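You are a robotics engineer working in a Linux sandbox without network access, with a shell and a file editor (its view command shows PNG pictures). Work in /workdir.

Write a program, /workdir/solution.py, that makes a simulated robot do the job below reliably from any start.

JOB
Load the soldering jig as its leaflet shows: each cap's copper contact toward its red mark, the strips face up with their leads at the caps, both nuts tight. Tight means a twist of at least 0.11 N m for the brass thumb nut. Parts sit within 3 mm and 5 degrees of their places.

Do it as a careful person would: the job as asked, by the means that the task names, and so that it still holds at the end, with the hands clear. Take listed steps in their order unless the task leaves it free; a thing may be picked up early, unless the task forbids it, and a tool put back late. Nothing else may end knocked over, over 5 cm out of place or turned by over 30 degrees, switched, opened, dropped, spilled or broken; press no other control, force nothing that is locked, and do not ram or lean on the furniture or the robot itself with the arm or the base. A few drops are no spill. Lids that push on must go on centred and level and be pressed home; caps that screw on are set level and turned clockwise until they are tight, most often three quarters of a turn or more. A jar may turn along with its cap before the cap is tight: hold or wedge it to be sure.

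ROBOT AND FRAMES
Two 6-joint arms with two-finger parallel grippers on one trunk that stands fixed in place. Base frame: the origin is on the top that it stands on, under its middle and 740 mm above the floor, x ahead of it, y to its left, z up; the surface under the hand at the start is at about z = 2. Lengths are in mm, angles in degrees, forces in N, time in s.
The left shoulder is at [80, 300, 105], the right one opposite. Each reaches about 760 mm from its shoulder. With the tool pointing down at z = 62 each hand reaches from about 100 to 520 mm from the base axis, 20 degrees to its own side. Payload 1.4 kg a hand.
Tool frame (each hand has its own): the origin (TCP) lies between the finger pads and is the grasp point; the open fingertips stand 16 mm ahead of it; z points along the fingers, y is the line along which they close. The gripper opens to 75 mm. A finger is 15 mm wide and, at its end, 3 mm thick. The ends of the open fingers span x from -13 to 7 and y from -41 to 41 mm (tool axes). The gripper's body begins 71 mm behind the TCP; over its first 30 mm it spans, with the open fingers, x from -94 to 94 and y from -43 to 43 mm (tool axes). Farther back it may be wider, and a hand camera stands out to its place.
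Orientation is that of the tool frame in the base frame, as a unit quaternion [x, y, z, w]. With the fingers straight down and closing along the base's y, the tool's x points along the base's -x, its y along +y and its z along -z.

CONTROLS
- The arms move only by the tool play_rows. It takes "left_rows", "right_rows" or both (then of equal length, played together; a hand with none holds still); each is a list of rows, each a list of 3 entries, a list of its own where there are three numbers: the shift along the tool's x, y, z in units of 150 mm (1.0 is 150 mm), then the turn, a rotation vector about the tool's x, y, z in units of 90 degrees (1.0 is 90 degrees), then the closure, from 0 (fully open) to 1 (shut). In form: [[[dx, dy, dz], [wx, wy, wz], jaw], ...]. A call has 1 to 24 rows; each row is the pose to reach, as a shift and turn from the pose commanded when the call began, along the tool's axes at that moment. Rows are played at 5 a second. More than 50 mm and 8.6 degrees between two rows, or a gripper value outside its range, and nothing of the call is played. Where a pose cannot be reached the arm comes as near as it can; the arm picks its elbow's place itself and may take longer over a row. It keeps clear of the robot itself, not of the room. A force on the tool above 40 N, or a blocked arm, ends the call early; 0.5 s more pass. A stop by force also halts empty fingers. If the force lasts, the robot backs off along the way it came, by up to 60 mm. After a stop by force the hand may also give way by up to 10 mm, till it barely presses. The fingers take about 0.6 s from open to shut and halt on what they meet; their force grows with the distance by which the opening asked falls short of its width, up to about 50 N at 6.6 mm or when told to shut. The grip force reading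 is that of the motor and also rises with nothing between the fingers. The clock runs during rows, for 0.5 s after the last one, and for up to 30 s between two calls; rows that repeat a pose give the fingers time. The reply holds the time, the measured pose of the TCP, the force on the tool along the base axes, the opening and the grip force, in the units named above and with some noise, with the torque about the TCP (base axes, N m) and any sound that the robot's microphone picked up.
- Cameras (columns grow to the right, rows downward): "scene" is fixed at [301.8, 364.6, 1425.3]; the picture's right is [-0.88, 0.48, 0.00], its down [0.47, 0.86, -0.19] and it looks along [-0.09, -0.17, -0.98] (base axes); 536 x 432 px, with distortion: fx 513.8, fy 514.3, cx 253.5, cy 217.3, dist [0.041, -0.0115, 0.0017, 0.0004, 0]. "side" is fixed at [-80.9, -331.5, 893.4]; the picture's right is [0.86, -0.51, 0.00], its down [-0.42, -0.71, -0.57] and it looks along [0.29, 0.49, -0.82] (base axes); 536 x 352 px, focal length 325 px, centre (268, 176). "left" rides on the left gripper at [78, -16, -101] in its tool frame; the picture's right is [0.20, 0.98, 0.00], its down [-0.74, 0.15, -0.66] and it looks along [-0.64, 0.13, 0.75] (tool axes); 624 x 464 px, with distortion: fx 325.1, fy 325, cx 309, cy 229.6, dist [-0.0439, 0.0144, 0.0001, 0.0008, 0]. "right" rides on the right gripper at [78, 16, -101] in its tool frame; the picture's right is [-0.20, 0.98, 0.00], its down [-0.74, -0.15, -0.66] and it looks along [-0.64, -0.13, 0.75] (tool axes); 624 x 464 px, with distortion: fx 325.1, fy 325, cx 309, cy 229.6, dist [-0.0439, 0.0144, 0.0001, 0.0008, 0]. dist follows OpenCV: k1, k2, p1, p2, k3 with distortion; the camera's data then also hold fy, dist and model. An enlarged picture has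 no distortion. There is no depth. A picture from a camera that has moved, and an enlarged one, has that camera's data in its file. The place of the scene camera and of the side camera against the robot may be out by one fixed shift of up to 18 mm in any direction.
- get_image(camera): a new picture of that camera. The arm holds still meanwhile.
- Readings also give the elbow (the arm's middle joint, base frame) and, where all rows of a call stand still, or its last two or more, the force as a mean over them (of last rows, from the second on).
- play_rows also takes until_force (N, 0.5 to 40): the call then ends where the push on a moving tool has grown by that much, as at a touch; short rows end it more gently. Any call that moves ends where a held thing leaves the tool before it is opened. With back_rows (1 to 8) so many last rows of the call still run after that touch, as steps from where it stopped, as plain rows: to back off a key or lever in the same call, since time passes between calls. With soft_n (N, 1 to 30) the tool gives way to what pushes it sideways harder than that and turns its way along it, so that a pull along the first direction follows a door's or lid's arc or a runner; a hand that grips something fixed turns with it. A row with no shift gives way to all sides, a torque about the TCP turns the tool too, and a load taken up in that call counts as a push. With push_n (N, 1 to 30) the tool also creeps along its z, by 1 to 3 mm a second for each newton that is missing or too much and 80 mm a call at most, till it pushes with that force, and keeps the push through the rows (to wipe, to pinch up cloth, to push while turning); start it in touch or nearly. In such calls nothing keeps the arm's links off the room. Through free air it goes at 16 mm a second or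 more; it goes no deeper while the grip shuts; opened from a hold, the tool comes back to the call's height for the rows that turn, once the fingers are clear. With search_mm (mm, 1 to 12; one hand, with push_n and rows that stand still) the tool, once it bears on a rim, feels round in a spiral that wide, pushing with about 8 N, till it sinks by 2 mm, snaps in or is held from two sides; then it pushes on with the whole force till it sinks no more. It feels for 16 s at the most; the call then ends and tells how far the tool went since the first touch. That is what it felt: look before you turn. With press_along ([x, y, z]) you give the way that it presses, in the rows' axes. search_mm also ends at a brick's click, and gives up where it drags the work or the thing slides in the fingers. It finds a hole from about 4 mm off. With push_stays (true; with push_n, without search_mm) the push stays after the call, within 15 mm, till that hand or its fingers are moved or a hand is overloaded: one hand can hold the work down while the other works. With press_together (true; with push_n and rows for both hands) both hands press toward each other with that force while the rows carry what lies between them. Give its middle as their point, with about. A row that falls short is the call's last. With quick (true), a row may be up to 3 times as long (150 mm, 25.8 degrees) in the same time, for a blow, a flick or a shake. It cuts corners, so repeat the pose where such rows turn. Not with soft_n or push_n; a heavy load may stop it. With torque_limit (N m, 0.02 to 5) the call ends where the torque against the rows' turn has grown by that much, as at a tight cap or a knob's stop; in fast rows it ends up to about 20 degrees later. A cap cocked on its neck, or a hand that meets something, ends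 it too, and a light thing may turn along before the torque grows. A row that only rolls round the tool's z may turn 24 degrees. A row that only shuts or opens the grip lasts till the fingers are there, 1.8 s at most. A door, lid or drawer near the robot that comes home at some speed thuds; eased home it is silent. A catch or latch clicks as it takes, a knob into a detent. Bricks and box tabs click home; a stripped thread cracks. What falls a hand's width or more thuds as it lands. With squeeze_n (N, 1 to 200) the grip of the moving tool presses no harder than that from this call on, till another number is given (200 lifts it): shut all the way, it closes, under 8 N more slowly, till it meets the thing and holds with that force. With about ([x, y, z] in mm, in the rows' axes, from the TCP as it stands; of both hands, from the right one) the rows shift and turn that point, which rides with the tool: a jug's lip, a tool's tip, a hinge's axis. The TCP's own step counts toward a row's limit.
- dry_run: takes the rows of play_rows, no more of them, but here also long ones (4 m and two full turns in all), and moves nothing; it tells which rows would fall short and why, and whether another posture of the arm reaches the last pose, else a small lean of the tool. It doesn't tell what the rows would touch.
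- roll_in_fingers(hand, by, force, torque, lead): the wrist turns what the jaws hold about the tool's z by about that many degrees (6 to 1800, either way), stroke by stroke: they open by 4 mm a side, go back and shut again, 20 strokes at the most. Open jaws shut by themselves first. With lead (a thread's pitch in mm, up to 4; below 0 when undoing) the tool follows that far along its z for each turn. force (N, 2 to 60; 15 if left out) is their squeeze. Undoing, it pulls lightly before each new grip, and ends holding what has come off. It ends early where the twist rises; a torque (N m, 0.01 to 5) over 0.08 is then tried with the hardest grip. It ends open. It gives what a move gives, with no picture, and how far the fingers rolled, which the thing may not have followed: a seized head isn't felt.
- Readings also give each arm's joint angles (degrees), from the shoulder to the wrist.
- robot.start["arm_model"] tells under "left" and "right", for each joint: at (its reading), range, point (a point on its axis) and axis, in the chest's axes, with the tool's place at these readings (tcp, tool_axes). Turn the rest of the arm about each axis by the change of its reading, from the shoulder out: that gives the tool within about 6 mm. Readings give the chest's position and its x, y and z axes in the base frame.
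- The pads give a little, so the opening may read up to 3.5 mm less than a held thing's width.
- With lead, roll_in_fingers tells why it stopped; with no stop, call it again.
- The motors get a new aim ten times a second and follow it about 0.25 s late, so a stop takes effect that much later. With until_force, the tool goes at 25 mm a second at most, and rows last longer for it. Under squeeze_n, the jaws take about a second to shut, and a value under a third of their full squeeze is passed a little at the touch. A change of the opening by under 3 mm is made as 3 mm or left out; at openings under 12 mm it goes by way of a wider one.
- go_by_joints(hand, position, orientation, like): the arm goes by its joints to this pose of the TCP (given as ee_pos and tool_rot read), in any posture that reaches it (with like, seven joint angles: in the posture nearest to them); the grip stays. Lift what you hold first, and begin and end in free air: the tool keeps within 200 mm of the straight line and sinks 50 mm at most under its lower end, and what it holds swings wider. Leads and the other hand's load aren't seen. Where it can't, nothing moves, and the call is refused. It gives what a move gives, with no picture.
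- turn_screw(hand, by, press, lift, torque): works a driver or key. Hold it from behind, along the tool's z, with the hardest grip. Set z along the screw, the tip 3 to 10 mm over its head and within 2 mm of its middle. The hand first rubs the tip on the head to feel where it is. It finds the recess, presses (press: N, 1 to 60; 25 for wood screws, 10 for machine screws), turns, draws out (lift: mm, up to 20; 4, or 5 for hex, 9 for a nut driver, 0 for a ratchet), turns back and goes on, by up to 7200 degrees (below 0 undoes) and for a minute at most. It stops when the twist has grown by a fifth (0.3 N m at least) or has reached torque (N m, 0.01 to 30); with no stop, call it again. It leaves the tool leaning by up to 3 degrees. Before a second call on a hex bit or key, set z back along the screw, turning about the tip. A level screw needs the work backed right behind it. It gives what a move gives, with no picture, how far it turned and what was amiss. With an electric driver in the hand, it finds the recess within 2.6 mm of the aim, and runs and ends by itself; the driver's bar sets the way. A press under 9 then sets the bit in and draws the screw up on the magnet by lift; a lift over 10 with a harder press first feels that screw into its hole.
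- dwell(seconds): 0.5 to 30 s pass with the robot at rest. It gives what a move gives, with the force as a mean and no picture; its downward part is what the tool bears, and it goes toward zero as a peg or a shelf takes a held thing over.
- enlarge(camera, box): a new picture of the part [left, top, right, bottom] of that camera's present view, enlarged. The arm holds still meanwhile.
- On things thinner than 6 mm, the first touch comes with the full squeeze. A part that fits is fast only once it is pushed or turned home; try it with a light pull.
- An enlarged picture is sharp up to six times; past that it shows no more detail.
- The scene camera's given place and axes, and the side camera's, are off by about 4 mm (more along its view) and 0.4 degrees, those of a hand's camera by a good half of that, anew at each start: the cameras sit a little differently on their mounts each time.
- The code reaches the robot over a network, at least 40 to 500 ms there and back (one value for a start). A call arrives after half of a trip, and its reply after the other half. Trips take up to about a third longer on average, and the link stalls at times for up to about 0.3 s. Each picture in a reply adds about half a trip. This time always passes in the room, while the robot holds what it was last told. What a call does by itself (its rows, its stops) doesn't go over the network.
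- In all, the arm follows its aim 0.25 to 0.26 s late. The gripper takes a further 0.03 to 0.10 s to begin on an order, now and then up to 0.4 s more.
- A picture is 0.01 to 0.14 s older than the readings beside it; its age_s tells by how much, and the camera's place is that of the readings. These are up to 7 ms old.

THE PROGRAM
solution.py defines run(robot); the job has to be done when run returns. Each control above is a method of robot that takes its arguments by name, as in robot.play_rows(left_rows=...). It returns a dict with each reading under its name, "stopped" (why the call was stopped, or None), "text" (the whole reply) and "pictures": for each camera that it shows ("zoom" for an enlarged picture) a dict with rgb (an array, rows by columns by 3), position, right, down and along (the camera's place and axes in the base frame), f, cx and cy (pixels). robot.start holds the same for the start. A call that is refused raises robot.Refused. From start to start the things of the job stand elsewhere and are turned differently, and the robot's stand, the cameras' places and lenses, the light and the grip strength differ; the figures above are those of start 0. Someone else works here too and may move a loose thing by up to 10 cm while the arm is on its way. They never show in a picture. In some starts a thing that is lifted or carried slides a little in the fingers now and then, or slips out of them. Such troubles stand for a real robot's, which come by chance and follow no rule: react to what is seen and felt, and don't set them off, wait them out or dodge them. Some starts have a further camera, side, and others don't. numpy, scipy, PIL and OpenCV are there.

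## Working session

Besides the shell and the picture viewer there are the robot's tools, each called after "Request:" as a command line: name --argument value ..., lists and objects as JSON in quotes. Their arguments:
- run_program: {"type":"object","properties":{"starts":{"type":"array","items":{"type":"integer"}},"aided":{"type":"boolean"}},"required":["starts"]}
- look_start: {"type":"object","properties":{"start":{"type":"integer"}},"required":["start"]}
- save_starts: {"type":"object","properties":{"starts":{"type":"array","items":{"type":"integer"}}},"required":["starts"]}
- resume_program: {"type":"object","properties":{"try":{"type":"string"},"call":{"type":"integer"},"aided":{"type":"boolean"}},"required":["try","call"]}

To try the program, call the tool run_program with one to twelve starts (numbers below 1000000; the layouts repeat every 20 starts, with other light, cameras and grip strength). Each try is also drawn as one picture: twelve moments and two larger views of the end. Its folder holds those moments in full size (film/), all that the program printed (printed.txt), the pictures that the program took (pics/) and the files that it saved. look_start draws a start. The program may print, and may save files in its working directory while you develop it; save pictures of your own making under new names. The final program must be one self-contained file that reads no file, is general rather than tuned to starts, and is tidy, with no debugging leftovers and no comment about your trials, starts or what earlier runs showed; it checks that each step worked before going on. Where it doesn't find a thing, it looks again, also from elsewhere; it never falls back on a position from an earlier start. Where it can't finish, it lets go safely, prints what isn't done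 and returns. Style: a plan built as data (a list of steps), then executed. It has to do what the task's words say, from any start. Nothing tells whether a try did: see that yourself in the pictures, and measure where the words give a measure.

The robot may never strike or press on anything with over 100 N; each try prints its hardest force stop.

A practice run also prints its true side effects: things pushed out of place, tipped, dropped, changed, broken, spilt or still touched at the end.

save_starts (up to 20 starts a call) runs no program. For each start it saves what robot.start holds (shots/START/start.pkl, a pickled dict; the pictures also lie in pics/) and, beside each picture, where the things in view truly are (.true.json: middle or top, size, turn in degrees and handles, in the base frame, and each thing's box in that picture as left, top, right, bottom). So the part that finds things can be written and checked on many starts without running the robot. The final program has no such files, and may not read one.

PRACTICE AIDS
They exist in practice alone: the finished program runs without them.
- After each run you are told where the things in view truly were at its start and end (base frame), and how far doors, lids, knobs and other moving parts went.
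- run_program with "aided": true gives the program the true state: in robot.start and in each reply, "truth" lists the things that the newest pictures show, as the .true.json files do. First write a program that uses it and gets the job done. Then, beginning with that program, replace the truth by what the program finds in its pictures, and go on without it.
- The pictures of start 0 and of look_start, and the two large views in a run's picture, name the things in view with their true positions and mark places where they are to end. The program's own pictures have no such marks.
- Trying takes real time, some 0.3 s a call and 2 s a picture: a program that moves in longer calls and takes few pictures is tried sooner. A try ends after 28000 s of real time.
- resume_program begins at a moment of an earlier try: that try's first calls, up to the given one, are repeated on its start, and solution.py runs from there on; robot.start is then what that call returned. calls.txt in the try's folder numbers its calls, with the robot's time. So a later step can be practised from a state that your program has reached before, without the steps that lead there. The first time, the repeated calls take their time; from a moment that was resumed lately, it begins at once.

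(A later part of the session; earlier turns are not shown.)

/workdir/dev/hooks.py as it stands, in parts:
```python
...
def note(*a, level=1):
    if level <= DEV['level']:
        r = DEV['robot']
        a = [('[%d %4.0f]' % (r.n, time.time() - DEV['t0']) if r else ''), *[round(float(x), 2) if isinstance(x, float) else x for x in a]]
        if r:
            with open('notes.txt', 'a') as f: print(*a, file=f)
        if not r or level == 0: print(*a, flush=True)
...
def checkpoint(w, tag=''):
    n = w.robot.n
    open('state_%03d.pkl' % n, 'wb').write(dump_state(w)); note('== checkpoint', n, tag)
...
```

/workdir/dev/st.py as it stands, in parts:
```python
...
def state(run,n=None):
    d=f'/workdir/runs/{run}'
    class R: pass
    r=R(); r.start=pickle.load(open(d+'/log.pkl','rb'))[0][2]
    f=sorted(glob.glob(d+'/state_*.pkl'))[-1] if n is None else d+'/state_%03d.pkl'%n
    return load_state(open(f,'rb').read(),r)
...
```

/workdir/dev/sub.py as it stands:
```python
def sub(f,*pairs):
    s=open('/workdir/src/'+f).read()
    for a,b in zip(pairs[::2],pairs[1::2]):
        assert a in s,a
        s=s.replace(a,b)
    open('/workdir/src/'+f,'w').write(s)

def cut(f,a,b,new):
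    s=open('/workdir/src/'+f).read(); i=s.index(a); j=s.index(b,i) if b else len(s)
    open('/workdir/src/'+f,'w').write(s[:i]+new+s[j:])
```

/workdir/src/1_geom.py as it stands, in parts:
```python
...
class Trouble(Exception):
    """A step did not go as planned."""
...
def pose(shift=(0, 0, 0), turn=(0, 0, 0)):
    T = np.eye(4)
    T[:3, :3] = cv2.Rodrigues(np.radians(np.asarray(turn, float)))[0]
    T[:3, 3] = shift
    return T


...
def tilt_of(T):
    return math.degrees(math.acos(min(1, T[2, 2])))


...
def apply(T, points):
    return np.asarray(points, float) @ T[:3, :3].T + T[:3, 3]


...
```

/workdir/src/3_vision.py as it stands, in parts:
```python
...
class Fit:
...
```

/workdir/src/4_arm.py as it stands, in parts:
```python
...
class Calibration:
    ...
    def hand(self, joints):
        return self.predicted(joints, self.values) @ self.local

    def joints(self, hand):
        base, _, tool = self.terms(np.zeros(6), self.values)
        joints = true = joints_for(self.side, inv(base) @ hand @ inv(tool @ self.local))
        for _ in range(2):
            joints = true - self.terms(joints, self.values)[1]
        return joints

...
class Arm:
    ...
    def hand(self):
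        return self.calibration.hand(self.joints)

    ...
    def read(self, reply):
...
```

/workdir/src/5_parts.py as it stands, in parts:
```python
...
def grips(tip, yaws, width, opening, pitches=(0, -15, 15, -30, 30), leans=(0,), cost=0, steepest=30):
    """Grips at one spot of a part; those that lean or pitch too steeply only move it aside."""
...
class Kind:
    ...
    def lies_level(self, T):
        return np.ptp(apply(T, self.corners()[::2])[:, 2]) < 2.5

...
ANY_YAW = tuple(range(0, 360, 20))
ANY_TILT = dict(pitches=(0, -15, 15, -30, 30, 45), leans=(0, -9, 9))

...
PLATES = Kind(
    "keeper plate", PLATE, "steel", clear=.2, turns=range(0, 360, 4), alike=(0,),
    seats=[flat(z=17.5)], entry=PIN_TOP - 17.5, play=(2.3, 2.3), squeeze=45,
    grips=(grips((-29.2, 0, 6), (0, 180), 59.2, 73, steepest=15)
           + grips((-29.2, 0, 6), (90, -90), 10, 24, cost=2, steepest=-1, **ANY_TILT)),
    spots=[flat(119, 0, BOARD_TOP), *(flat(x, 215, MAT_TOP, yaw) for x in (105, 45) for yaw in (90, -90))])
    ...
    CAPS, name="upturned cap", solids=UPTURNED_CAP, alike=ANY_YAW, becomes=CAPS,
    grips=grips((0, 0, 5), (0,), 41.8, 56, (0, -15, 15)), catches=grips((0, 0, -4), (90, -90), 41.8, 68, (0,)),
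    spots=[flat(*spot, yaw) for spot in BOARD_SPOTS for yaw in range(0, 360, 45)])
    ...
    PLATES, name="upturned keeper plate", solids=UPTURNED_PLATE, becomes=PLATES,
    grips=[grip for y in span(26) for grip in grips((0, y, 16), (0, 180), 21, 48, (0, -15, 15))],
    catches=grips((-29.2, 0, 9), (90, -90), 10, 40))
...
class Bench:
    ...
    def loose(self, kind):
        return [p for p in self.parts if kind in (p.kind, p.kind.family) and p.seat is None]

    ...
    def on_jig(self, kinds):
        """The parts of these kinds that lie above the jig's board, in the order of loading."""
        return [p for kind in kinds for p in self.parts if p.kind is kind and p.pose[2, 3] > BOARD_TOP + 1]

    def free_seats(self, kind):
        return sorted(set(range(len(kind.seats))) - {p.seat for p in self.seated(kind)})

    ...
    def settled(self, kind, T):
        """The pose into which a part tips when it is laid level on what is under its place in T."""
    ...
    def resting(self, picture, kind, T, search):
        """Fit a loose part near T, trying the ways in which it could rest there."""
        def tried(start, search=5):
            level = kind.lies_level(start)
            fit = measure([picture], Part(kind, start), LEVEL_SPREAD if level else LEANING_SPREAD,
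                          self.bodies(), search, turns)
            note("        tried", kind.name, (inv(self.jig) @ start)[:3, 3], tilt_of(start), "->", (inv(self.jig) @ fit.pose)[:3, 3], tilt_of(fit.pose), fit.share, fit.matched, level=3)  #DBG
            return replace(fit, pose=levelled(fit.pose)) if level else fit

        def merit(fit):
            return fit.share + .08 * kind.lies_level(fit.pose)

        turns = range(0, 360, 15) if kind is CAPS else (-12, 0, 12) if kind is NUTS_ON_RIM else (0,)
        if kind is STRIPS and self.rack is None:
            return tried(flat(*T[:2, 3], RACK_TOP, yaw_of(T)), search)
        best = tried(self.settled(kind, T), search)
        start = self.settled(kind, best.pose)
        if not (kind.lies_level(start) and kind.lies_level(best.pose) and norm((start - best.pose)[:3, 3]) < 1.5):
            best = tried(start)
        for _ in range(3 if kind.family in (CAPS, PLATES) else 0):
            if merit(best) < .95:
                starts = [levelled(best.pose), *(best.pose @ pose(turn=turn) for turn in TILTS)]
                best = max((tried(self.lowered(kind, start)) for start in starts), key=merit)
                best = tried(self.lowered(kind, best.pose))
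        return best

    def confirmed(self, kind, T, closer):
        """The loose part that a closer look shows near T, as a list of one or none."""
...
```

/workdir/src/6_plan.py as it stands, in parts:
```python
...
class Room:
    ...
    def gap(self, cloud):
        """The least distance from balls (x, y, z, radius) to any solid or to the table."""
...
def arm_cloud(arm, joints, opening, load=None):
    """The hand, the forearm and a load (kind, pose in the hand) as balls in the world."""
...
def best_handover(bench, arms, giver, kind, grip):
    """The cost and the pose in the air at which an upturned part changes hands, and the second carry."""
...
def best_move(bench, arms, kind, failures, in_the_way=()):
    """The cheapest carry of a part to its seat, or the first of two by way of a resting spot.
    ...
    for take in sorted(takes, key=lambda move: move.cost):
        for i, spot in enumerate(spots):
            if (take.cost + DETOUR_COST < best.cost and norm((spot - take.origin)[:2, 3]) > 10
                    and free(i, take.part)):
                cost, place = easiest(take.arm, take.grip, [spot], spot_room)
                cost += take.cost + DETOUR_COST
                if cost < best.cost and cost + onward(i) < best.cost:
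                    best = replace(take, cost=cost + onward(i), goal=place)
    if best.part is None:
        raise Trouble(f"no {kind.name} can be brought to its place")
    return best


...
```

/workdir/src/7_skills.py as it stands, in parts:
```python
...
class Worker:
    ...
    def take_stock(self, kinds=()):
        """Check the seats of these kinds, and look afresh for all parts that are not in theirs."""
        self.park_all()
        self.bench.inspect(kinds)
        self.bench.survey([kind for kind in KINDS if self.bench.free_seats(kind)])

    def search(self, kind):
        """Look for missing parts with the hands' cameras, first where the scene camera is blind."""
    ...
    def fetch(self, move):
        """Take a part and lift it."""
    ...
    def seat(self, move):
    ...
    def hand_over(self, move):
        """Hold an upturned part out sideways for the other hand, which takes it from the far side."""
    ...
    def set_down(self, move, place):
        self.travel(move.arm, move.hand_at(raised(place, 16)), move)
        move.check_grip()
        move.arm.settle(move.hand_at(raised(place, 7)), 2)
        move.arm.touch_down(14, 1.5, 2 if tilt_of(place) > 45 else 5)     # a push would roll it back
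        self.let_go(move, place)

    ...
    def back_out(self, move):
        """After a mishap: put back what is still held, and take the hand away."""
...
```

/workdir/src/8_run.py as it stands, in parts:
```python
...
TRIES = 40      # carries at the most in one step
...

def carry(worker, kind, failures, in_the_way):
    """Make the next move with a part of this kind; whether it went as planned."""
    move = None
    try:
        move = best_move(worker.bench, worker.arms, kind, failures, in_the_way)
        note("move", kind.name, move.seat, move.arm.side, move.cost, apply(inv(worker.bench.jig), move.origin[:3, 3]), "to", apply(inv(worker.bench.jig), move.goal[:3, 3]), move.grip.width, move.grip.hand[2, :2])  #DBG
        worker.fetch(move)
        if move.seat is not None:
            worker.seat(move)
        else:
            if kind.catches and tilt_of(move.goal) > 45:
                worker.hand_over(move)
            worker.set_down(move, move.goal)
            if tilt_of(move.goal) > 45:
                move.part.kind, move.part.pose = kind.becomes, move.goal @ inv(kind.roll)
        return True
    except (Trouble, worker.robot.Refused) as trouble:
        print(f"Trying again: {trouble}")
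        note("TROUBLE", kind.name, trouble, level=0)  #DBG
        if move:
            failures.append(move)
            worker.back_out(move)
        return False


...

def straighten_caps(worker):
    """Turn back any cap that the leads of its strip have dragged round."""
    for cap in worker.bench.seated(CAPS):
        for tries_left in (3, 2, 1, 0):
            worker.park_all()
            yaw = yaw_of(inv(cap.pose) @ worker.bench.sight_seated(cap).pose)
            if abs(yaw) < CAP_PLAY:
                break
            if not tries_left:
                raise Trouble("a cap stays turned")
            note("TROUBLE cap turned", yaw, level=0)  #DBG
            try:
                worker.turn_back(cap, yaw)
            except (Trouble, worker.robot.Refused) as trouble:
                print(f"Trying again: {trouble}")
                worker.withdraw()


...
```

```bash
cd /workdir && cat > /tmp/w/e9.py <<'E'
exec(open('dev/sub.py').read())
sub('5_parts.py','''grips((0, y, 16), (0, 180), 21, 48, (0, -15, 15))],''','''grips((0, y, 16), (0, 180), 21, 48, STEEP, steepest=45)],''',
'''ANY_TILT = dict(pitches=(0, -15, 15, -30, 30, 45), leans=(0, -9, 9))''','''STEEP = (0, -15, 15, -30, 30, 45)
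ANY_TILT = dict(pitches=STEEP, leans=(0, -9, 9))''',
'grips((0, 0, 5), (0,), 41.8, 56, (0, -15, 15)), catches','grips((0, 0, 5), (0,), 41.8, 56), catches',
'''        best = tried(self.settled(kind, T), search)
        start = self.settled(kind, best.pose)
        if not (kind.lies_level(start) and kind.lies_level(best.pose) and norm((start - best.pose)[:3, 3]) < 1.5):
            best = tried(start)
''','''        first = tried(self.settled(kind, T), search)
        best = tried(self.settled(kind, first.pose))
        if abs(best.pose - first.pose)[2, 3] < 1.5:
            best = max(best, first, key=merit)
''','''        return best

    def confirmed''','''        return best if tilt_of(best.pose) < 45 else Fit(T)

    def confirmed''','play=(2.3, 2.3), squeeze=45,','play=(2.3, 2.3), squeeze=45, match=.62,')
cut('8_run.py','def carry(','def straighten_caps','''def carry(worker, move):
    """Make a move; whether it went as planned."""
    kind = move.part.kind
    note("move", kind.name, move.seat, move.arm.side, move.cost, apply(inv(worker.bench.jig), move.origin[:3, 3]), tilt_of(move.origin), "to", apply(inv(worker.bench.jig), move.goal[:3, 3]), move.grip.width, move.grip.hand[2, :2])  #DBG
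    try:
        worker.fetch(move)
        if move.seat is not None:
            worker.seat(move)
        elif tilt_of(move.goal) < 45:
            worker.set_down(move, move.goal)
        elif kind.catches:
            worker.hand_over(move)
            worker.set_down(move, move.goal)
        else:
            worker.set_down(move, move.goal)
            move.part.kind, move.part.pose = kind.becomes, move.goal @ inv(kind.roll)
        return True
    except (Trouble, worker.robot.Refused) as trouble:
        print(f"Trying again: {trouble}")
        note("TROUBLE", kind.name, trouble, level=0)  #DBG
        worker.back_out(move)
        return False


def load(worker, *kinds):
    """Fill every seat of these kinds, each of which lies on those before it."""
    bench, failures, planned, stuck = worker.bench, [], False, 0
    for _ in range(TRIES):
        if not planned:
            worker.take_stock(kinds)
        kind = next((kind for kind in kinds if bench.free_seats(kind)), None)
        if kind is None:
            return
        covering = bench.on_jig(kinds[kinds.index(kind) + 1:])[-1:]
        if not covering and not bench.loose(kind):
            worker.search(kind)
        odd = covering or [part for part in bench.loose(kind) if part.kind.becomes]
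        move = best_move(bench, worker.arms, odd[0].kind if odd else kind, failures, covering)
        stuck = 0 if move else stuck + 1
        if stuck > 3:
            raise Trouble(f"no {kind.name} can be brought to its place")
        done = move and carry(worker, move)
        if move and not done:
            failures.append(move)
        planned = done and not odd and bench.loose(kind)
        checkpoint(worker, kind.name)  #DBG
    raise Trouble("too many tries failed")


''')
sub('6_plan.py','''    if best.part is None:
        raise Trouble(f"no {kind.name} can be brought to its place")
    return best
''','''    return best if best.part else None
''')
E
python3 /tmp/w/e9.py;  cat > /tmp/w/a.py <<'E'
exec(open('dev/st.py').read())
w=state('040_start41'); b=w.bench; p=b.loose(PLATES)[0]
room=b.room(p)
for a in w.arms:
  print([(round(room.gap(arm_cloud(a,a.calibration.joints(p.pose@g.hand),g.opening)),1), round(best_handover(b,w.arms,a,p.kind,g)[0],1)) for g in p.kind.grips if abs(g.hand[2,0])>.4])
t0=time.time(); m=best_move(b,w.arms,p.kind,[]); print(m and (m.cost,m.arm.side,m.grip.hand,m.goal),time.time()-t0)
E
OPENBLAS_NUM_THREADS=1 python3 /tmp/w/a.py
```

```text
[(np.float64(2.9), np.float64(0.1)), (np.float64(-66.8), np.float64(0.1)), (np.float64(-90.3), np.float64(inf)), (np.float64(3.4), np.float64(0.1)), (np.float64(-85.0), np.float64(inf)), (np.float64(2.7), np.float64(0.1)), (np.float64(3.4), np.float64(0.1)), (np.float64(-50.9), np.float64(0.1)), (np.float64(-59.7), np.float64(inf)), (np.float64(3.4), np.float64(0.1)), (np.float64(-71.7), np.float64(inf)), (np.float64(2.8), np.float64(0.1))]
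[(np.float64(2.9), 0.0), (np.float64(-62.2), 0.0), (np.float64(-89.3), 0.0), (np.float64(3.4), np.float64(0.1)), (np.float64(-79.1), 0.0), (np.float64(2.7), np.float64(0.1)), (np.float64(3.4), 0.0), (np.float64(-76.1), 0.0), (np.float64(-75.9), 0.0), (np.float64(-1.2), np.float64(0.1)), (np.float64(-89.5), 0.0), (np.float64(2.8), np.float64(0.1))]
(3.0, 'right', array([[-0.87,  0.  , -0.5 ,  0.  ],
       [ 0.  ,  1.  ,  0.  , 26.  ],
       [ 0.5 ,  0.  , -0.87, 18.  ],
       [ 0.  ,  0.  ,  0.  ,  1.  ]]), array([[  0.5 ,  -0.87,   0.  , 260.  ],
       [  0.  ,   0.  ,  -1.  ,   0.  ],
       [  0.87,   0.5 ,   0.  , 250.  ],
       [  0.  ,   0.  ,   0.  ,   1.  ]])) 2.1256773471832275
```

```bash
cd /workdir && ls && wc -l src/*.py && ls dev && ls runs | tail -20 && ls /tmp/w /tmp/state* 2>/dev/null
```

```text
build.py
dev
pics
runs
shots
solution.py
src
src_old1
src_old2
src_old3
src_old4
src_old5
src_old6
start0
    85 src/1_geom.py
   131 src/2_shapes.py
   352 src/3_vision.py
   318 src/4_arm.py
   442 src/5_parts.py
   271 src/6_plan.py
   414 src/7_skills.py
   167 src/8_run.py
  2180 total
ba.py
base.py
cal0.py
drops.py
e1.py
e2.py
e3.py
e4.py
e5.py
fake.py
fit0.py
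full.py
hooks.py
jig0.py
l6.py
load.py
messy.py
mkstate.py
mont.py
plantest.py
pv.py
roll.py
st.py
sub.py
sumup.py
track.py
vis0.py
x1.py
x2.py
x3.py
x4.py
x5.py
x6.py
x7.py
036_start41
036_start42
036_start43
036_start44
036_start45
036_start46
036_start47
036_start48
036_start49
036_start50
036_start57
037_start40
037_start41
037_start43
037_start44
037_start47
037_start50
038_start41
039_start41
040_start41
/tmp/state_000.pkl

/tmp/w:
a.py
e.py
e1.py
e2.py
e3.py
e4.py
e5.py
e6.py
e7.py
e8.py
e9.py
park.py
pt.txt
t1.py
t2.py
t3.py
v.py
```

```bash
cd /workdir && cat src/1_geom.py src/2_shapes.py
```

```text
"""Load the soldering jig: caps, keeper plate, strips, pressure bar and nuts.

The scene camera gives the layout. Each arm calibrates itself on the jig with its own
camera, and every part is measured again before it is taken, while it is held and after
it is let go. Lengths are in mm, angles in degrees, poses are 4 x 4 matrices.
"""
import contextlib
import functools
import itertools
import math
from dataclasses import dataclass, replace

import cv2
import numpy as np
from numpy.linalg import inv, norm
from scipy.optimize import least_squares
from scipy.spatial.transform import Rotation


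class Trouble(Exception):
    """A step did not go as planned."""


class NoWay(Trouble):
    """A move was not begun, since nothing leads there safely."""


class Stopped(Trouble):
    """The robot ended a move early."""


# ---------------------------------------------------------------------------- geometry

UP = np.array([0., 0, 1])


def pose(shift=(0, 0, 0), turn=(0, 0, 0)):
    T = np.eye(4)
    T[:3, :3] = cv2.Rodrigues(np.radians(np.asarray(turn, float)))[0]
    T[:3, 3] = shift
    return T


def flat(x=0, y=0, z=0, yaw=0):
    return pose((x, y, z), (0, 0, yaw))


def raised(T, height):
    return flat(z=height) @ T


def turn_of(T):
    return np.degrees(Rotation.from_matrix(T[:3, :3]).as_rotvec())


def yaw_of(T):
    return math.degrees(math.atan2(T[1, 0], T[0, 0]))


def tilt_of(T):
    return math.degrees(math.acos(min(1, T[2, 2])))


def levelled(T):
    return flat(*T[:3, 3], yaw_of(T))


def apply(T, points):
    return np.asarray(points, float) @ T[:3, :3].T + T[:3, 3]


def unit(v):
    return v / (norm(v, axis=-1, keepdims=True) + 1e-9)


def grid(xs, ys, zs):
    return np.array(list(itertools.product(xs, ys, zs)), float)


def hand_pose(tip, yaw=0, pitch=0, lean=0):
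    """Fingers down, camera toward -x before the yaw; a positive pitch lowers the camera."""
    return (flat(*tip, yaw) @ pose(turn=(0, -pitch, 0)) @ pose(turn=(lean, 0, 0))
            @ np.diag([-1., 1, -1, 1]))


# ------------------------------------------------------------------------------ shapes

COLOURS = dict(
    mat=(58, 85, 65), table=(135, 120, 115), wood=(144, 102, 61), rail=(80, 45, 34),
    red=(155, 35, 29), black=(39, 35, 34), steel=(160, 135, 132), blue=(36, 68, 135),
    copper=(115, 62, 48), navy=(22, 44, 92), white=(195, 180, 178), led=(190, 170, 80),
    yellow=(180, 125, 32), brass=(170, 105, 42), knurl=(55, 62, 18), hole=(35, 28, 12),
    paper=(190, 180, 170), dim_brass=(95, 58, 20))
LOG_COLOURS = {name: np.log(np.array(rgb) + 12.) for name, rgb in COLOURS.items()}
# Things lie on the mat or on the table, and brass mirrors either the light or the gripper.
LOOKS = (dict(LOG_COLOURS, ground=LOG_COLOURS["mat"]),
         dict(LOG_COLOURS, ground=LOG_COLOURS["table"], brass=LOG_COLOURS["dim_brass"]))


@dataclass
class Solid:
    """An upright box (half sizes) or cylinder (radius), perhaps with round holes."""
    colour: str
    centre: tuple
    half: tuple
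    radius: float
    z: tuple
    holes: tuple = ()
    sharp: bool = True      # whether its outline is good for measuring

    def shifted(self, shift):
        return replace(self, centre=self.centre + shift[:2], z=self.z + shift[2])

    def upturned(self, height):
        """The solid after half a turn about y that keeps a model of this height in its place."""
        return replace(self, centre=np.multiply(self.centre, (-1, 1)), z=height - np.flip(self.z),
                       holes=[(-x, y, radius) for x, y, radius in self.holes])

    def padded(self, margin):
        return replace(self, radius=self.radius + margin, z=np.add(self.z, span(margin)))


def box(colour, x, y, z, **more):
    return Solid(colour, (sum(x) / 2, sum(y) / 2), (abs(x[1] - x[0]) / 2, abs(y[1] - y[0]) / 2),
                 0, z, **more)


def disc(colour, x, y, radius, z, **more):
    return Solid(colour, (x, y), (0, 0), radius, z, **more)


def span(half, middle=0):
    return middle - half, middle + half


def footprint(solids):
    """Length and width of a model's main body."""
    return 2 * (np.array(solids[0].half) + solids[0].radius)


# The jig's origin is on the table under its middle pocket; the red marks are toward -x.
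LANE_PITCH = 52
LANES = [LANE_PITCH * i for i in (2, 1, 0, -1, -2)]
MAT_TOP, BOARD_TOP, RACK_TOP, RAIL_TOP, PIN_TOP, STUD_TOP = 2, 14, 24, 25, 33, 57.7
BAR_TOP, THREAD_TOP, THREAD_LEAD = 40.6, 46.2, 1.
PIN_Y, STUD_X, STUD_Y = 138, 54, 135
TEETH = np.reshape([124.1, *(y + s * 5.5 for y in LANES for s in (1, -1)), -124.1], (-1, 2))
JIG = [
    box("wood", (-39.8, 201.5), span(159.8), (MAT_TOP, BOARD_TOP)),
    box("rail", (-29.2, 25), span(150), (BOARD_TOP, 16.4), holes=[(0, y, 21.35) for y in LANES]),
    box("rail", (25, 63.8), span(146), (BOARD_TOP, RAIL_TOP)),
    box("rail", (164.2, 185.8), span(132), (BOARD_TOP, RAIL_TOP)),
    box("black", (28.4, 29.6), span(124.1), (RAIL_TOP, 27.7)),
    box("black", (180.4, 183.9), span(124.1), (RAIL_TOP, 27.7)),
    box("paper", (189, 199), span(100), (BOARD_TOP, 14.1), sharp=False),
    *(box("black", x, y, (RAIL_TOP, 27)) for x in ((29.6, 40), (168, 180.4)) for y in TEETH),
    *(box("red", (-37.1, -31.1), span(5, y), (BOARD_TOP, 14.1)) for y in LANES),
    *(disc("steel", 0, s * PIN_Y, 2.5, (16.4, PIN_TOP), sharp=False) for s in (1, -1)),
    *(disc("steel", STUD_X, s * STUD_Y, 3, (RAIL_TOP, STUD_TOP), sharp=False) for s in (1, -1))]

# Each part has its origin in its underside and, in its seat, the axes of the jig.
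CAP = [
    disc("blue", 0, 0, 20.9, (0, 1.7)),
    disc("blue", 0, 0, 19.9, (1.7, 3.5)),
    box("navy", span(6.3), span(13), (1.7, 12.25), sharp=False),
    box("blue", span(6.3), span(13), (12.25, 12.3)),
    disc("navy", 0, 0, 17.8, (3.5, 3.55), sharp=False),
    box("copper", (-14.5, -9.6), span(6.1), (3.9, 4.2)),
    box("steel", (13.8, 14.5), (-8.2, .7), (4, 4.3)),
    *(box("copper", (s * .1, s * 3), (-s * 9.35, -s * 13.3), (12.3, 12.35)) for s in (1, -1))]
PLATE = [
    box("steel", (-36, 22), span(148), (0, 1.5),
        holes=[(0, y, 17.35) for y in LANES] + [(0, s * PIN_Y, 3.55) for s in (1, -1)]),
    box("black", (-34.2, -24.2), span(29.6), (1.5, 21.5))]
UPTURNED_CAP = [s.upturned(12.3) for s in CAP[:3]]
UPTURNED_PLATE = [s.upturned(21.5) for s in PLATE]
STRIP = [
    box("white", span(75), span(5.32), (1.55, 1.6)),
    *(disc("led", x, 0, 1.3, (2.2, 2.3)) for x in (-30, -8, 14, 36, 58)),
    box("red", (-100, -76), (-8, -5), (3, 4), sharp=False),
    box("black", (-100, -76), (5, 8), (3, 4), sharp=False)]
BAR = [
    box("yellow", span(7), span(147), (0, 14)),
    *(disc("hole", 0, s * STUD_Y, 3.6, (14, 14.05)) for s in (1, -1))]
BAR_HOLES = [replace(BAR[0], sharp=False), *BAR[1:]]
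NUT = [
    disc("knurl", 0, 0, 12.7, (0, 12.9), sharp=False),
    disc("brass", 0, 0, 12.6, (12.9, 13)),
    disc("hole", 0, 0, 3.2, (13, 13.05))]
HELD_NUT = [disc("hole", 0, 0, 12.8, (4, 12.6))]      # its top mirrors the gripper
UPTURNED_NUT = [*(s.shifted(-4 * UP) for s in NUT[:2]), NUT[2]]
# On its rim a nut has its collar toward x. The wheel is its true shape, the boxes a rough one.
NUT_ON_RIM = [box("knurl", span(4.5), span(12.7), (0, 22)), box("brass", span(4.5), span(11), (22, 26))]
WHEEL = [disc("brass", 0, 0, 12.6, span(4.4)),
         *(disc("knurl", 0, 0, 12.7, span(.05, z)) for z in span(4.45))]
WHEEL_ON_RIM = pose(12.7 * UP, (0, 90, 0))
RACK = [
    box("wood", (-64, 57), span(80), (MAT_TOP, 8)),
    *(box("wood", span(4, x), span(76), (8, RACK_TOP)) for x in (-51, 45))]

# The leaflet stands like a tent; its origin is the middle of its front foot.
LEAFLET_WIDTH, LEAFLET_DEPTH, LEAFLET_HEIGHT, LEAFLET_RIDGE = 420, 193, 265, 135
LEAFLET, LEAFLET_CORE = (
    [box("paper", (LEAFLET_RIDGE * i / 12 - margin, LEAFLET_DEPTH + margin),
         span(LEAFLET_WIDTH / 2 + margin + 2), (0, LEAFLET_HEIGHT * (i + 1) / 12 + margin - 3))
     for i in range(12)] for margin in (8, -15))
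# Keep-out zones: the robot's own post and feet, and all that stands beyond the jig's mat.
ROBOT = [disc("black", 0, 0, 50, (0, 900)), *(disc("black", 60, s * 300, 55, (0, 170)) for s in (1, -1))]
NEIGHBOURS = [
    box("black", (195, 500), (483, 900), (0, 102)),
    box("black", (-15, 500), (-500, -900), (0, 40)),
    box("black", (10, 500), (-680, -900), (0, 170)),
    box("black", (240, 500), (-490, -900), (0, 275)),
    box("black", (470, 600), span(900), (0, 900))]
```

```bash
cd /workdir && cat src/3_vision.py
```

```text
# ------------------------------------------------------------------------------ vision

NEAR, FAR = (10, 6, 4, 2), (24, 18, 13, 9, 6, 4, 2)     # pixels to look for an edge, round by round


def colour_evidence(log, colour):
    """From 0 where the colour surely is not to 1 where it is; shade counts less than hue."""
    change = log - LOG_COLOURS[colour].astype(np.float32)
    light = change.mean(-1)
    return np.exp(-(((change - light[..., None]) ** 2).sum(-1) / .25 ** 2 + (light / .45) ** 2) / 2)


class Picture:
    """An image with its camera's pose; `hidden` marks the pixels that the gripper covers."""

    def __init__(self, data):
        self.rgb = np.asarray(data["rgb"])
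        self.pose = np.eye(4)
        axes = np.column_stack([data["right"], data["down"], data["along"]])
        self.pose[:3, :3] = Rotation.from_matrix(axes).as_matrix()
        self.pose[:3, 3] = data["position"]
        self.focal = np.array([data["f"], data.get("fy", data["f"])])
        self.middle = np.array([data["cx"], data["cy"]])
        self.dist = data.get("dist", np.zeros(5))
        self.size = np.array(self.rgb.shape[1::-1])
        self.hidden = np.zeros(self.rgb.shape[:2], np.uint8)
        self.log = np.log(cv2.GaussianBlur(self.rgb.astype(np.float32), (0, 0), .6) + 12)
        coarse = self.log[::4, ::4]
        red, green, blue = coarse.transpose(2, 0, 1)
        mat = coarse[(green > red + .12) & (green > blue + .03)]
        self.cast = np.float32(np.median(mat, 0) - LOG_COLOURS["mat"] if len(mat) > 100 else 0)

    @property
    def eye(self):
        return self.pose[:3, 3]

    def depth(self, points):
        return (points - self.eye) @ self.pose[:3, 2]

    def project(self, points):
        d = (points - self.eye) @ self.pose[:3, :3]
        x, y = (d[..., i] / np.maximum(d[..., 2], 1e-3) for i in (0, 1))
        k1, k2, p1, p2, k3 = self.dist
        r = np.minimum(x * x + y * y, 2.5)
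        g = 1 + r * (k1 + r * (k2 + r * k3))
        return self.middle + self.focal * np.stack(
            [x * g + 2 * p1 * x * y + p2 * (r + 2 * x * x),
             y * g + p1 * (r + 2 * y * y) + 2 * p2 * x * y], -1)

    def shows(self, points):
        uv = self.project(points)
        inside = ((uv > 3) & (uv < self.size - 4)).all(-1) & (self.depth(points) > 20)
        u, v = uv[inside].astype(int).T
        inside[inside] = self.hidden[v, u] == 0
        return inside

    def cover(self, cloud):
        """Hide what lies behind these balls (x, y, z, radius)."""
        radii = (cloud[:, 3] + 8) * self.focal[0] / self.depth(cloud[:, :3])
        for (u, v), radius in zip(self.project(cloud[:, :3]), radii):
            cv2.circle(self.hidden, (int(u), int(v)), int(radius), 1, -1)

    def cover_unchanged(self, before):
        """Hide what looks the same as in an earlier picture of the same view."""
        change = cv2.GaussianBlur(self.log - before.log, (0, 0), 2)
        self.hidden = (abs(change - np.median(change, (0, 1))).max(2) < .05).astype(np.uint8)

    def box_around(self, points):
        """A box to enlarge, in the picture's own proportions, that holds these points."""
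        uv = self.project(np.asarray(points, float))
        half = self.size / 2 * np.clip((np.ptp(uv, axis=0) / self.size).max(), 1 / 6, 1)
        middle = np.clip((uv.min(0) + uv.max(0)) / 2, half, self.size - half)
        return [int(v) for v in (*(middle - half), *(middle + half))]

    def sample(self, image, uv):
        uv = uv.astype(np.float32)
        return cv2.remap(image, uv[..., 0], uv[..., 1], cv2.INTER_LINEAR,
                         borderMode=cv2.BORDER_REPLICATE)

    def colours(self, points):
        """Logarithms of the colours at these points, freed of the picture's cast."""
        return self.sample(self.log, self.project(points)[None])[0] - self.cast


def ray_hits(solid, eye, rays):
    """How far along each ray the solid is met (infinity for a miss)."""
    def slab(i, low, high):
        step = np.where(abs(rays[:, i]) < 1e-9, 1e-9, rays[:, i])
        a, b = (low - eye[i]) / step, (high - eye[i]) / step
        return np.minimum(a, b), np.maximum(a, b)

    def tube(x, y, radius):
        e = eye[:2] - (x, y)
        a, b = (rays[:, :2] ** 2).sum(1) + 1e-12, rays[:, :2] @ e
        root = np.sqrt(np.maximum(b * b - a * (e @ e - radius ** 2), 0))
        return (-b - root) / a, (-b + root) / a

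    spans = [slab(2, *solid.z)]
    if solid.radius:
        spans.append(tube(*solid.centre, solid.radius))
    else:
        spans += [slab(i, *span(solid.half[i], solid.centre[i])) for i in (0, 1)]
    near, far = np.max([s[0] for s in spans], 0), np.min([s[1] for s in spans], 0)
    for hole in solid.holes:
        a, b = tube(*hole)
        near = np.where((a < near) & (near < b), b, near)
    return np.where((near < far) & (near > 0), near, np.inf)


def first_hits(bodies, eye, rays):
    """Index and distance of the first solid on each ray; the last index is the ground."""
    reach = [ray_hits(solid, apply(inv(T), eye), rays @ T[:3, :3])
             for solids, T in bodies for solid in solids] + [np.full(len(rays), 1e6)]
    return np.argmin(reach, 0), np.min(reach, 0)


def levels(bodies, points, side=1):
    """Heights at which the upright lines through the points meet bodies, from above or below."""
    eye = np.array([*points[:, :2].mean(0), side * 1e5])
    return (1 - first_hits(bodies, eye, points * (1, 1, 0) - eye)[1]) * eye[2]


def outline(solid, eye, step):
    """Points on the solid's outline as seen from the eye, with their outward normals."""
    points, normals = [], []
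    if not solid.radius:
        for n in np.array([(1, 0), (0, 1), (-1, 0), (0, -1)]):
            along = n[::-1] * solid.half
            t = np.linspace(-1, 1, max(2, int(2 * norm(along) / step)) + 2)[1:-1, None]
            points.append(solid.centre + n * solid.half + t * along)
            normals.append(np.tile(n, (len(t), 1)))
    rims = [(*solid.centre, solid.radius, 1)] if solid.radius else []
    for x, y, radius, sign in rims + [(*hole, -1) for hole in solid.holes]:
        a = np.linspace(0, 2 * np.pi, max(10, int(6.3 * radius / step)), endpoint=False)
        ring = np.column_stack([np.cos(a), np.sin(a)])
        points.append((x, y) + radius * ring)
        normals.append(sign * ring)
    points, normals = np.vstack(points), np.vstack(normals)
    facing = ((eye[:2] - points) * normals).sum(1) > 0
    levels = np.where(facing == (eye[2] > solid.z[0]), *solid.z)
    return np.c_[points, levels], np.c_[normals, np.zeros(len(points))]


@dataclass
class Edges:
    """Edge points of a model in one picture and the changes of colour expected across them."""
    points: np.ndarray      # in the model's frame
    uv: np.ndarray
    normals: np.ndarray     # in the picture, pointing outward
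    changes: np.ndarray     # one alternative for each of the looks


def visible_edges(picture, solids, T, others=(), pixels=4):
    eye = apply(inv(T), picture.eye)
    step = pixels * norm(eye) / picture.focal[0]
    parts = [(i, *outline(s, eye, step)) for i, s in enumerate(solids) if s.sharp]
    owner = np.concatenate([np.full(len(p), i) for i, p, _ in parts])
    points, normals = (np.vstack([part[k] for part in parts]) for k in (1, 2))
    shown = picture.shows(apply(T, points))
    owner, points, normals = owner[shown], points[shown], normals[shown]

    world, rays = apply(T, points), apply(T, points) - picture.eye
    tangents = np.cross((0, 0, 1), normals) @ T[:3, :3].T
    outward = unit(np.cross(rays, tangents))
    outward *= np.sign((outward * (normals @ T[:3, :3].T)).sum(1))[:, None]
    uv, depth = picture.project(world), picture.depth(world)
    across = unit(picture.project(world + .1 * tangents) - uv)[:, ::-1] * (1, -1)
    across *= np.sign((across * (picture.project(world + .1 * outward) - uv)).sum(1))[:, None]

    bodies = [(solids, T), *others]
    aside = outward * (1.5 * depth / picture.focal[0])[:, None]
    index, reach = first_hits(bodies, picture.eye, np.vstack([rays - aside, rays + aside]))
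    inner, outer = np.split(index, 2)
    names = [s.colour for body, _ in bodies for s in body]
    tints = np.array([[look[name] for name in names + ["ground"]] for look in LOOKS])
    changes = (tints[:, outer] - tints[:, inner]).transpose(1, 0, 2)
    good = ((inner == owner) & (norm(changes[:, 0], axis=1) > .1)
            & (np.split(reach, 2)[1] > 1 - 4 / depth))
    return Edges(points[good], uv[good], across[good], unit(changes[good]))


def match_edges(picture, edges, reach):
    """Offset in pixels from each edge point to the edge in the image, and whether one is there."""
    steps = np.arange(-reach - 2, reach + 2.1, .5)
    line = edges.uv[:, None] + steps[:, None] * edges.normals[:, None]
    beside = (edges.normals[:, ::-1] * (1, -1))[:, None]
    profile = sum(picture.sample(picture.log, line + k * beside) for k in (-1.5, 0, 1.5)) / 3
    change = profile[:, 6:] - profile[:, :-6]
    strength = np.einsum("nsc,nkc->nsk", change, edges.changes).max(2)
    peak = strength > .55 * (norm(change, axis=2) + .03)
    peak[:, [0, -1]] = False
    peak[:, 1:-1] &= (strength[:, 1:-1] >= strength[:, :-2]) & (strength[:, 1:-1] > strength[:, 2:])
    score = peak * np.minimum(strength, .35 + .3 * strength) * np.exp(-.6 * (steps[3:-3] / reach) ** 2)
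    rows, best = np.arange(len(score)), score.argmax(1).clip(1, score.shape[1] - 2)
    found = (score[rows, best] > 0) & (strength[rows, best] > .12)

    window = np.exp(profile[rows[:, None], best[:, None] + np.arange(-1, 8)])
    rise = window[:, -1] - window[:, 0]
    share = ((window - window[:, :1]) * rise[:, None]).sum((1, 2)) / ((rise ** 2).sum(1) + 1e-6)
    return steps[best + 3] + np.clip(2.25 - share / 2, -1, 1), found


@dataclass
class Fit:
    pose: np.ndarray
    matched: int = 0        # edge points that were found, and those that were not
    missed: int = 1

    @property
    def share(self):
        return self.matched / (self.matched + self.missed)

    def score(self):
        return self.matched - self.missed

    def good(self, share=.5, count=25):
        return self.share >= share and self.matched >= count


def fit_edges(pictures, edges_of, start, guess, pivot, spread, reaches):
    """The pose near `guess` that lays a model's edges on those in the pictures.

    It is tied to `start` by `spread`, the likely shifts and turns in the axes of `pivot`.
    """
    spread, carried = np.asarray(spread, float), inv(pivot) @ start
    change = inv(pivot) @ guess @ inv(carried)
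    x = np.r_[change[:3, 3], turn_of(change)]

    def moved(x):
        return pivot @ pose(x[:3], x[3:]) @ carried

    for reach in reaches:
        pairs, expected = [], 0
        for picture in pictures:
            edges = edges_of(picture, moved(x))
            if len(edges.uv):
                offset, found = match_edges(picture, edges, reach)
                target = edges.uv + offset[:, None] * edges.normals
                pairs.append((picture, edges.points[found], target[found], edges.normals[found]))
                expected += len(found)
        if not pairs:
            return Fit(start)

        def misses(x):
            return np.concatenate([((p.project(apply(moved(x), X)) - target) * n).sum(1)
                                   for p, X, target, n in pairs])

        for i in range(4):
            r = misses(x)
            J = np.column_stack([(misses(x + 1e-3 * e) - r) / 1e-3 for e in np.eye(6)])
            w = 1 / (1 + (r / max(.5, reach / (3 + 1.5 * i))) ** 2) ** 2
            x = x - np.linalg.solve(J.T @ (J * w[:, None]) + np.diag(spread ** -2),
                                    J.T @ (w * r) + x / spread ** 2)
    scale = np.concatenate([p.focal[0] / p.depth(apply(start, X)) for p, X, _, _ in pairs])
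    matched = int((abs(misses(x)) < np.maximum(1.2, .35 * scale)).sum())
    return Fit(moved(x), matched, expected - matched)


def slide_edges(picture, edges_of, poses, reach):
    """The best of the given poses, and the same shifted by up to `reach` px to fit the picture."""
    smooth = cv2.GaussianBlur(picture.log, (0, 0), 1.3)
    stride = 1 if reach < 16 else 2
    slopes = np.dstack([cv2.copyMakeBorder(cv2.Sobel(smooth, -1, *d) / 8, *[reach] * 4, 0)
                        for d in ((1, 0), (0, 1))])
    best, choice = -np.inf, (poses[0], poses[0])
    for T in poses:
        edges = edges_of(picture, T)
        if not len(edges.uv):
            continue
        weights = np.einsum("nd,nkc->ndck", edges.normals, edges.changes).reshape(-1, 6, 2)
        votes = sum(
            (slopes[v:v + 2 * reach + 1:stride, u:u + 2 * reach + 1:stride] @ w).max(2).clip(-.02, .06)
            for (u, v), w in zip(edges.uv.round().astype(int), weights.astype(np.float32)))
        if votes.max() > best:
            shift = np.array(np.unravel_index(votes.argmax(), votes.shape))[::-1] * stride - reach
            depth = picture.depth(apply(T, edges.points)).mean()
            best, choice = votes.max(), (T, pose(picture.pose[:3, :2] @ (shift * depth / picture.focal)) @ T)
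    return choice


def locate(pictures, solids, start, spread, others=(), search=0, turns=(0,), pivot=None,
           reaches=(5, 3, 2)):
    """Fit a model, first looking `search` mm and the given turns around `start`."""
    def edges_of(picture, T, pixels=4):
        return visible_edges(picture, solids, T, others, pixels)

    first_start = start  #DBG
    guess, pivot = start, start if pivot is None else pivot
    if search:
        first = pictures[0]
        reach = int(search * first.focal[0] / norm(first.eye - start[:3, 3])) + 2
        start, guess = slide_edges(first, lambda p, T: edges_of(p, T, 7),
                                   [pivot @ flat(yaw=a) @ inv(pivot) @ start for a in turns], reach)
    fit = fit_edges(pictures, edges_of, start, guess, pivot, spread, reaches)
    dev_fit(pictures, edges_of, fit, solids, dict(start=first_start, spread=spread, others=others, search=search, turns=turns, pivot=pivot, reaches=reaches))  #DBG
    return fit


def best_lane(pictures, solids, fit, spread, others, pivot=None):
    """A row of holes also fits one hole off, so try the neighbouring places too."""
    fits = [locate(pictures, solids, fit.pose @ flat(y=y), spread, others, pivot=pivot, reaches=NEAR)
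            for y in (-LANE_PITCH, 0, LANE_PITCH)]
    return max([fit, *(other for other in fits if other.matched > fit.matched / 2)], key=Fit.score)


class TopView:
    """Pictures laid onto a level plane, with the mat's colour as the reference for the rest."""

    def __init__(self, pictures, frame, corners, height, cell):
        self.frame, self.cell, self.corner = frame, cell, np.array(corners)[:, 0]
        x, y = np.meshgrid(*(np.arange(*ends, cell) for ends in corners))
        points = apply(frame, np.dstack([x, y, np.full(x.shape, height)]))
        self.log = np.zeros((*x.shape, 3), np.float32)
        self.known = np.zeros(x.shape, bool)
        for picture in pictures:
            shown = picture.shows(points) & ~self.known
            self.log[shown] = (picture.sample(picture.log, picture.project(points)) - picture.cast)[shown]
            self.known |= shown

    def evidence(self, colour):
        return colour_evidence(self.log, colour) * self.known

    def find(self, solids, colours, turns, count):
        """The best (score, pose) where the model's colours show inside and not around it."""
        radius = int((max(norm(np.abs(s.centre) + s.half) + s.radius for s in solids) + 10) / self.cell)
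        axis = self.cell * np.arange(-radius, radius + 1)
        index, _ = first_hits([(solids, np.eye(4))], 1e5 * UP, grid(axis, axis, [-1e5]))
        names = np.array([s.colour for s in solids] + [""])[index].reshape(len(axis), -1).T
        ring = cv2.getStructuringElement(cv2.MORPH_ELLIPSE, (2 * round(7 / self.cell) + 1,) * 2)
        layers = []
        for colour in colours:
            inside = (names == colour).astype(np.float32)
            around = cv2.dilate(inside, ring) - inside
            layers.append((self.evidence(colour), inside / inside.sum() - around / around.sum()))
        best, yaws = np.full(self.known.shape, -1.), np.zeros(self.known.shape)
        for yaw in turns:
            turn = cv2.getRotationMatrix2D((radius, radius), -float(yaw), 1)
            score = np.mean([cv2.filter2D(image, -1, cv2.warpAffine(mask, turn, mask.shape), borderType=0)
                             for image, mask in layers], 0)
            yaws[score > best] = yaw
            best = np.maximum(best, score)
        found = []
        for _ in range(count):
            row, col = np.unravel_index(best.argmax(), best.shape)
            place = flat(*self.corner + self.cell * np.array([col, row]), 0, yaws[row, col])
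            found.append((best[row, col], self.frame @ place))
            size = footprint(solids) / self.cell + 4
            body = cv2.boxPoints(((float(col), float(row)), size, yaws[row, col]))
            cv2.fillConvexPoly(best, body.round().astype(np.int32), -1)
        return found
```

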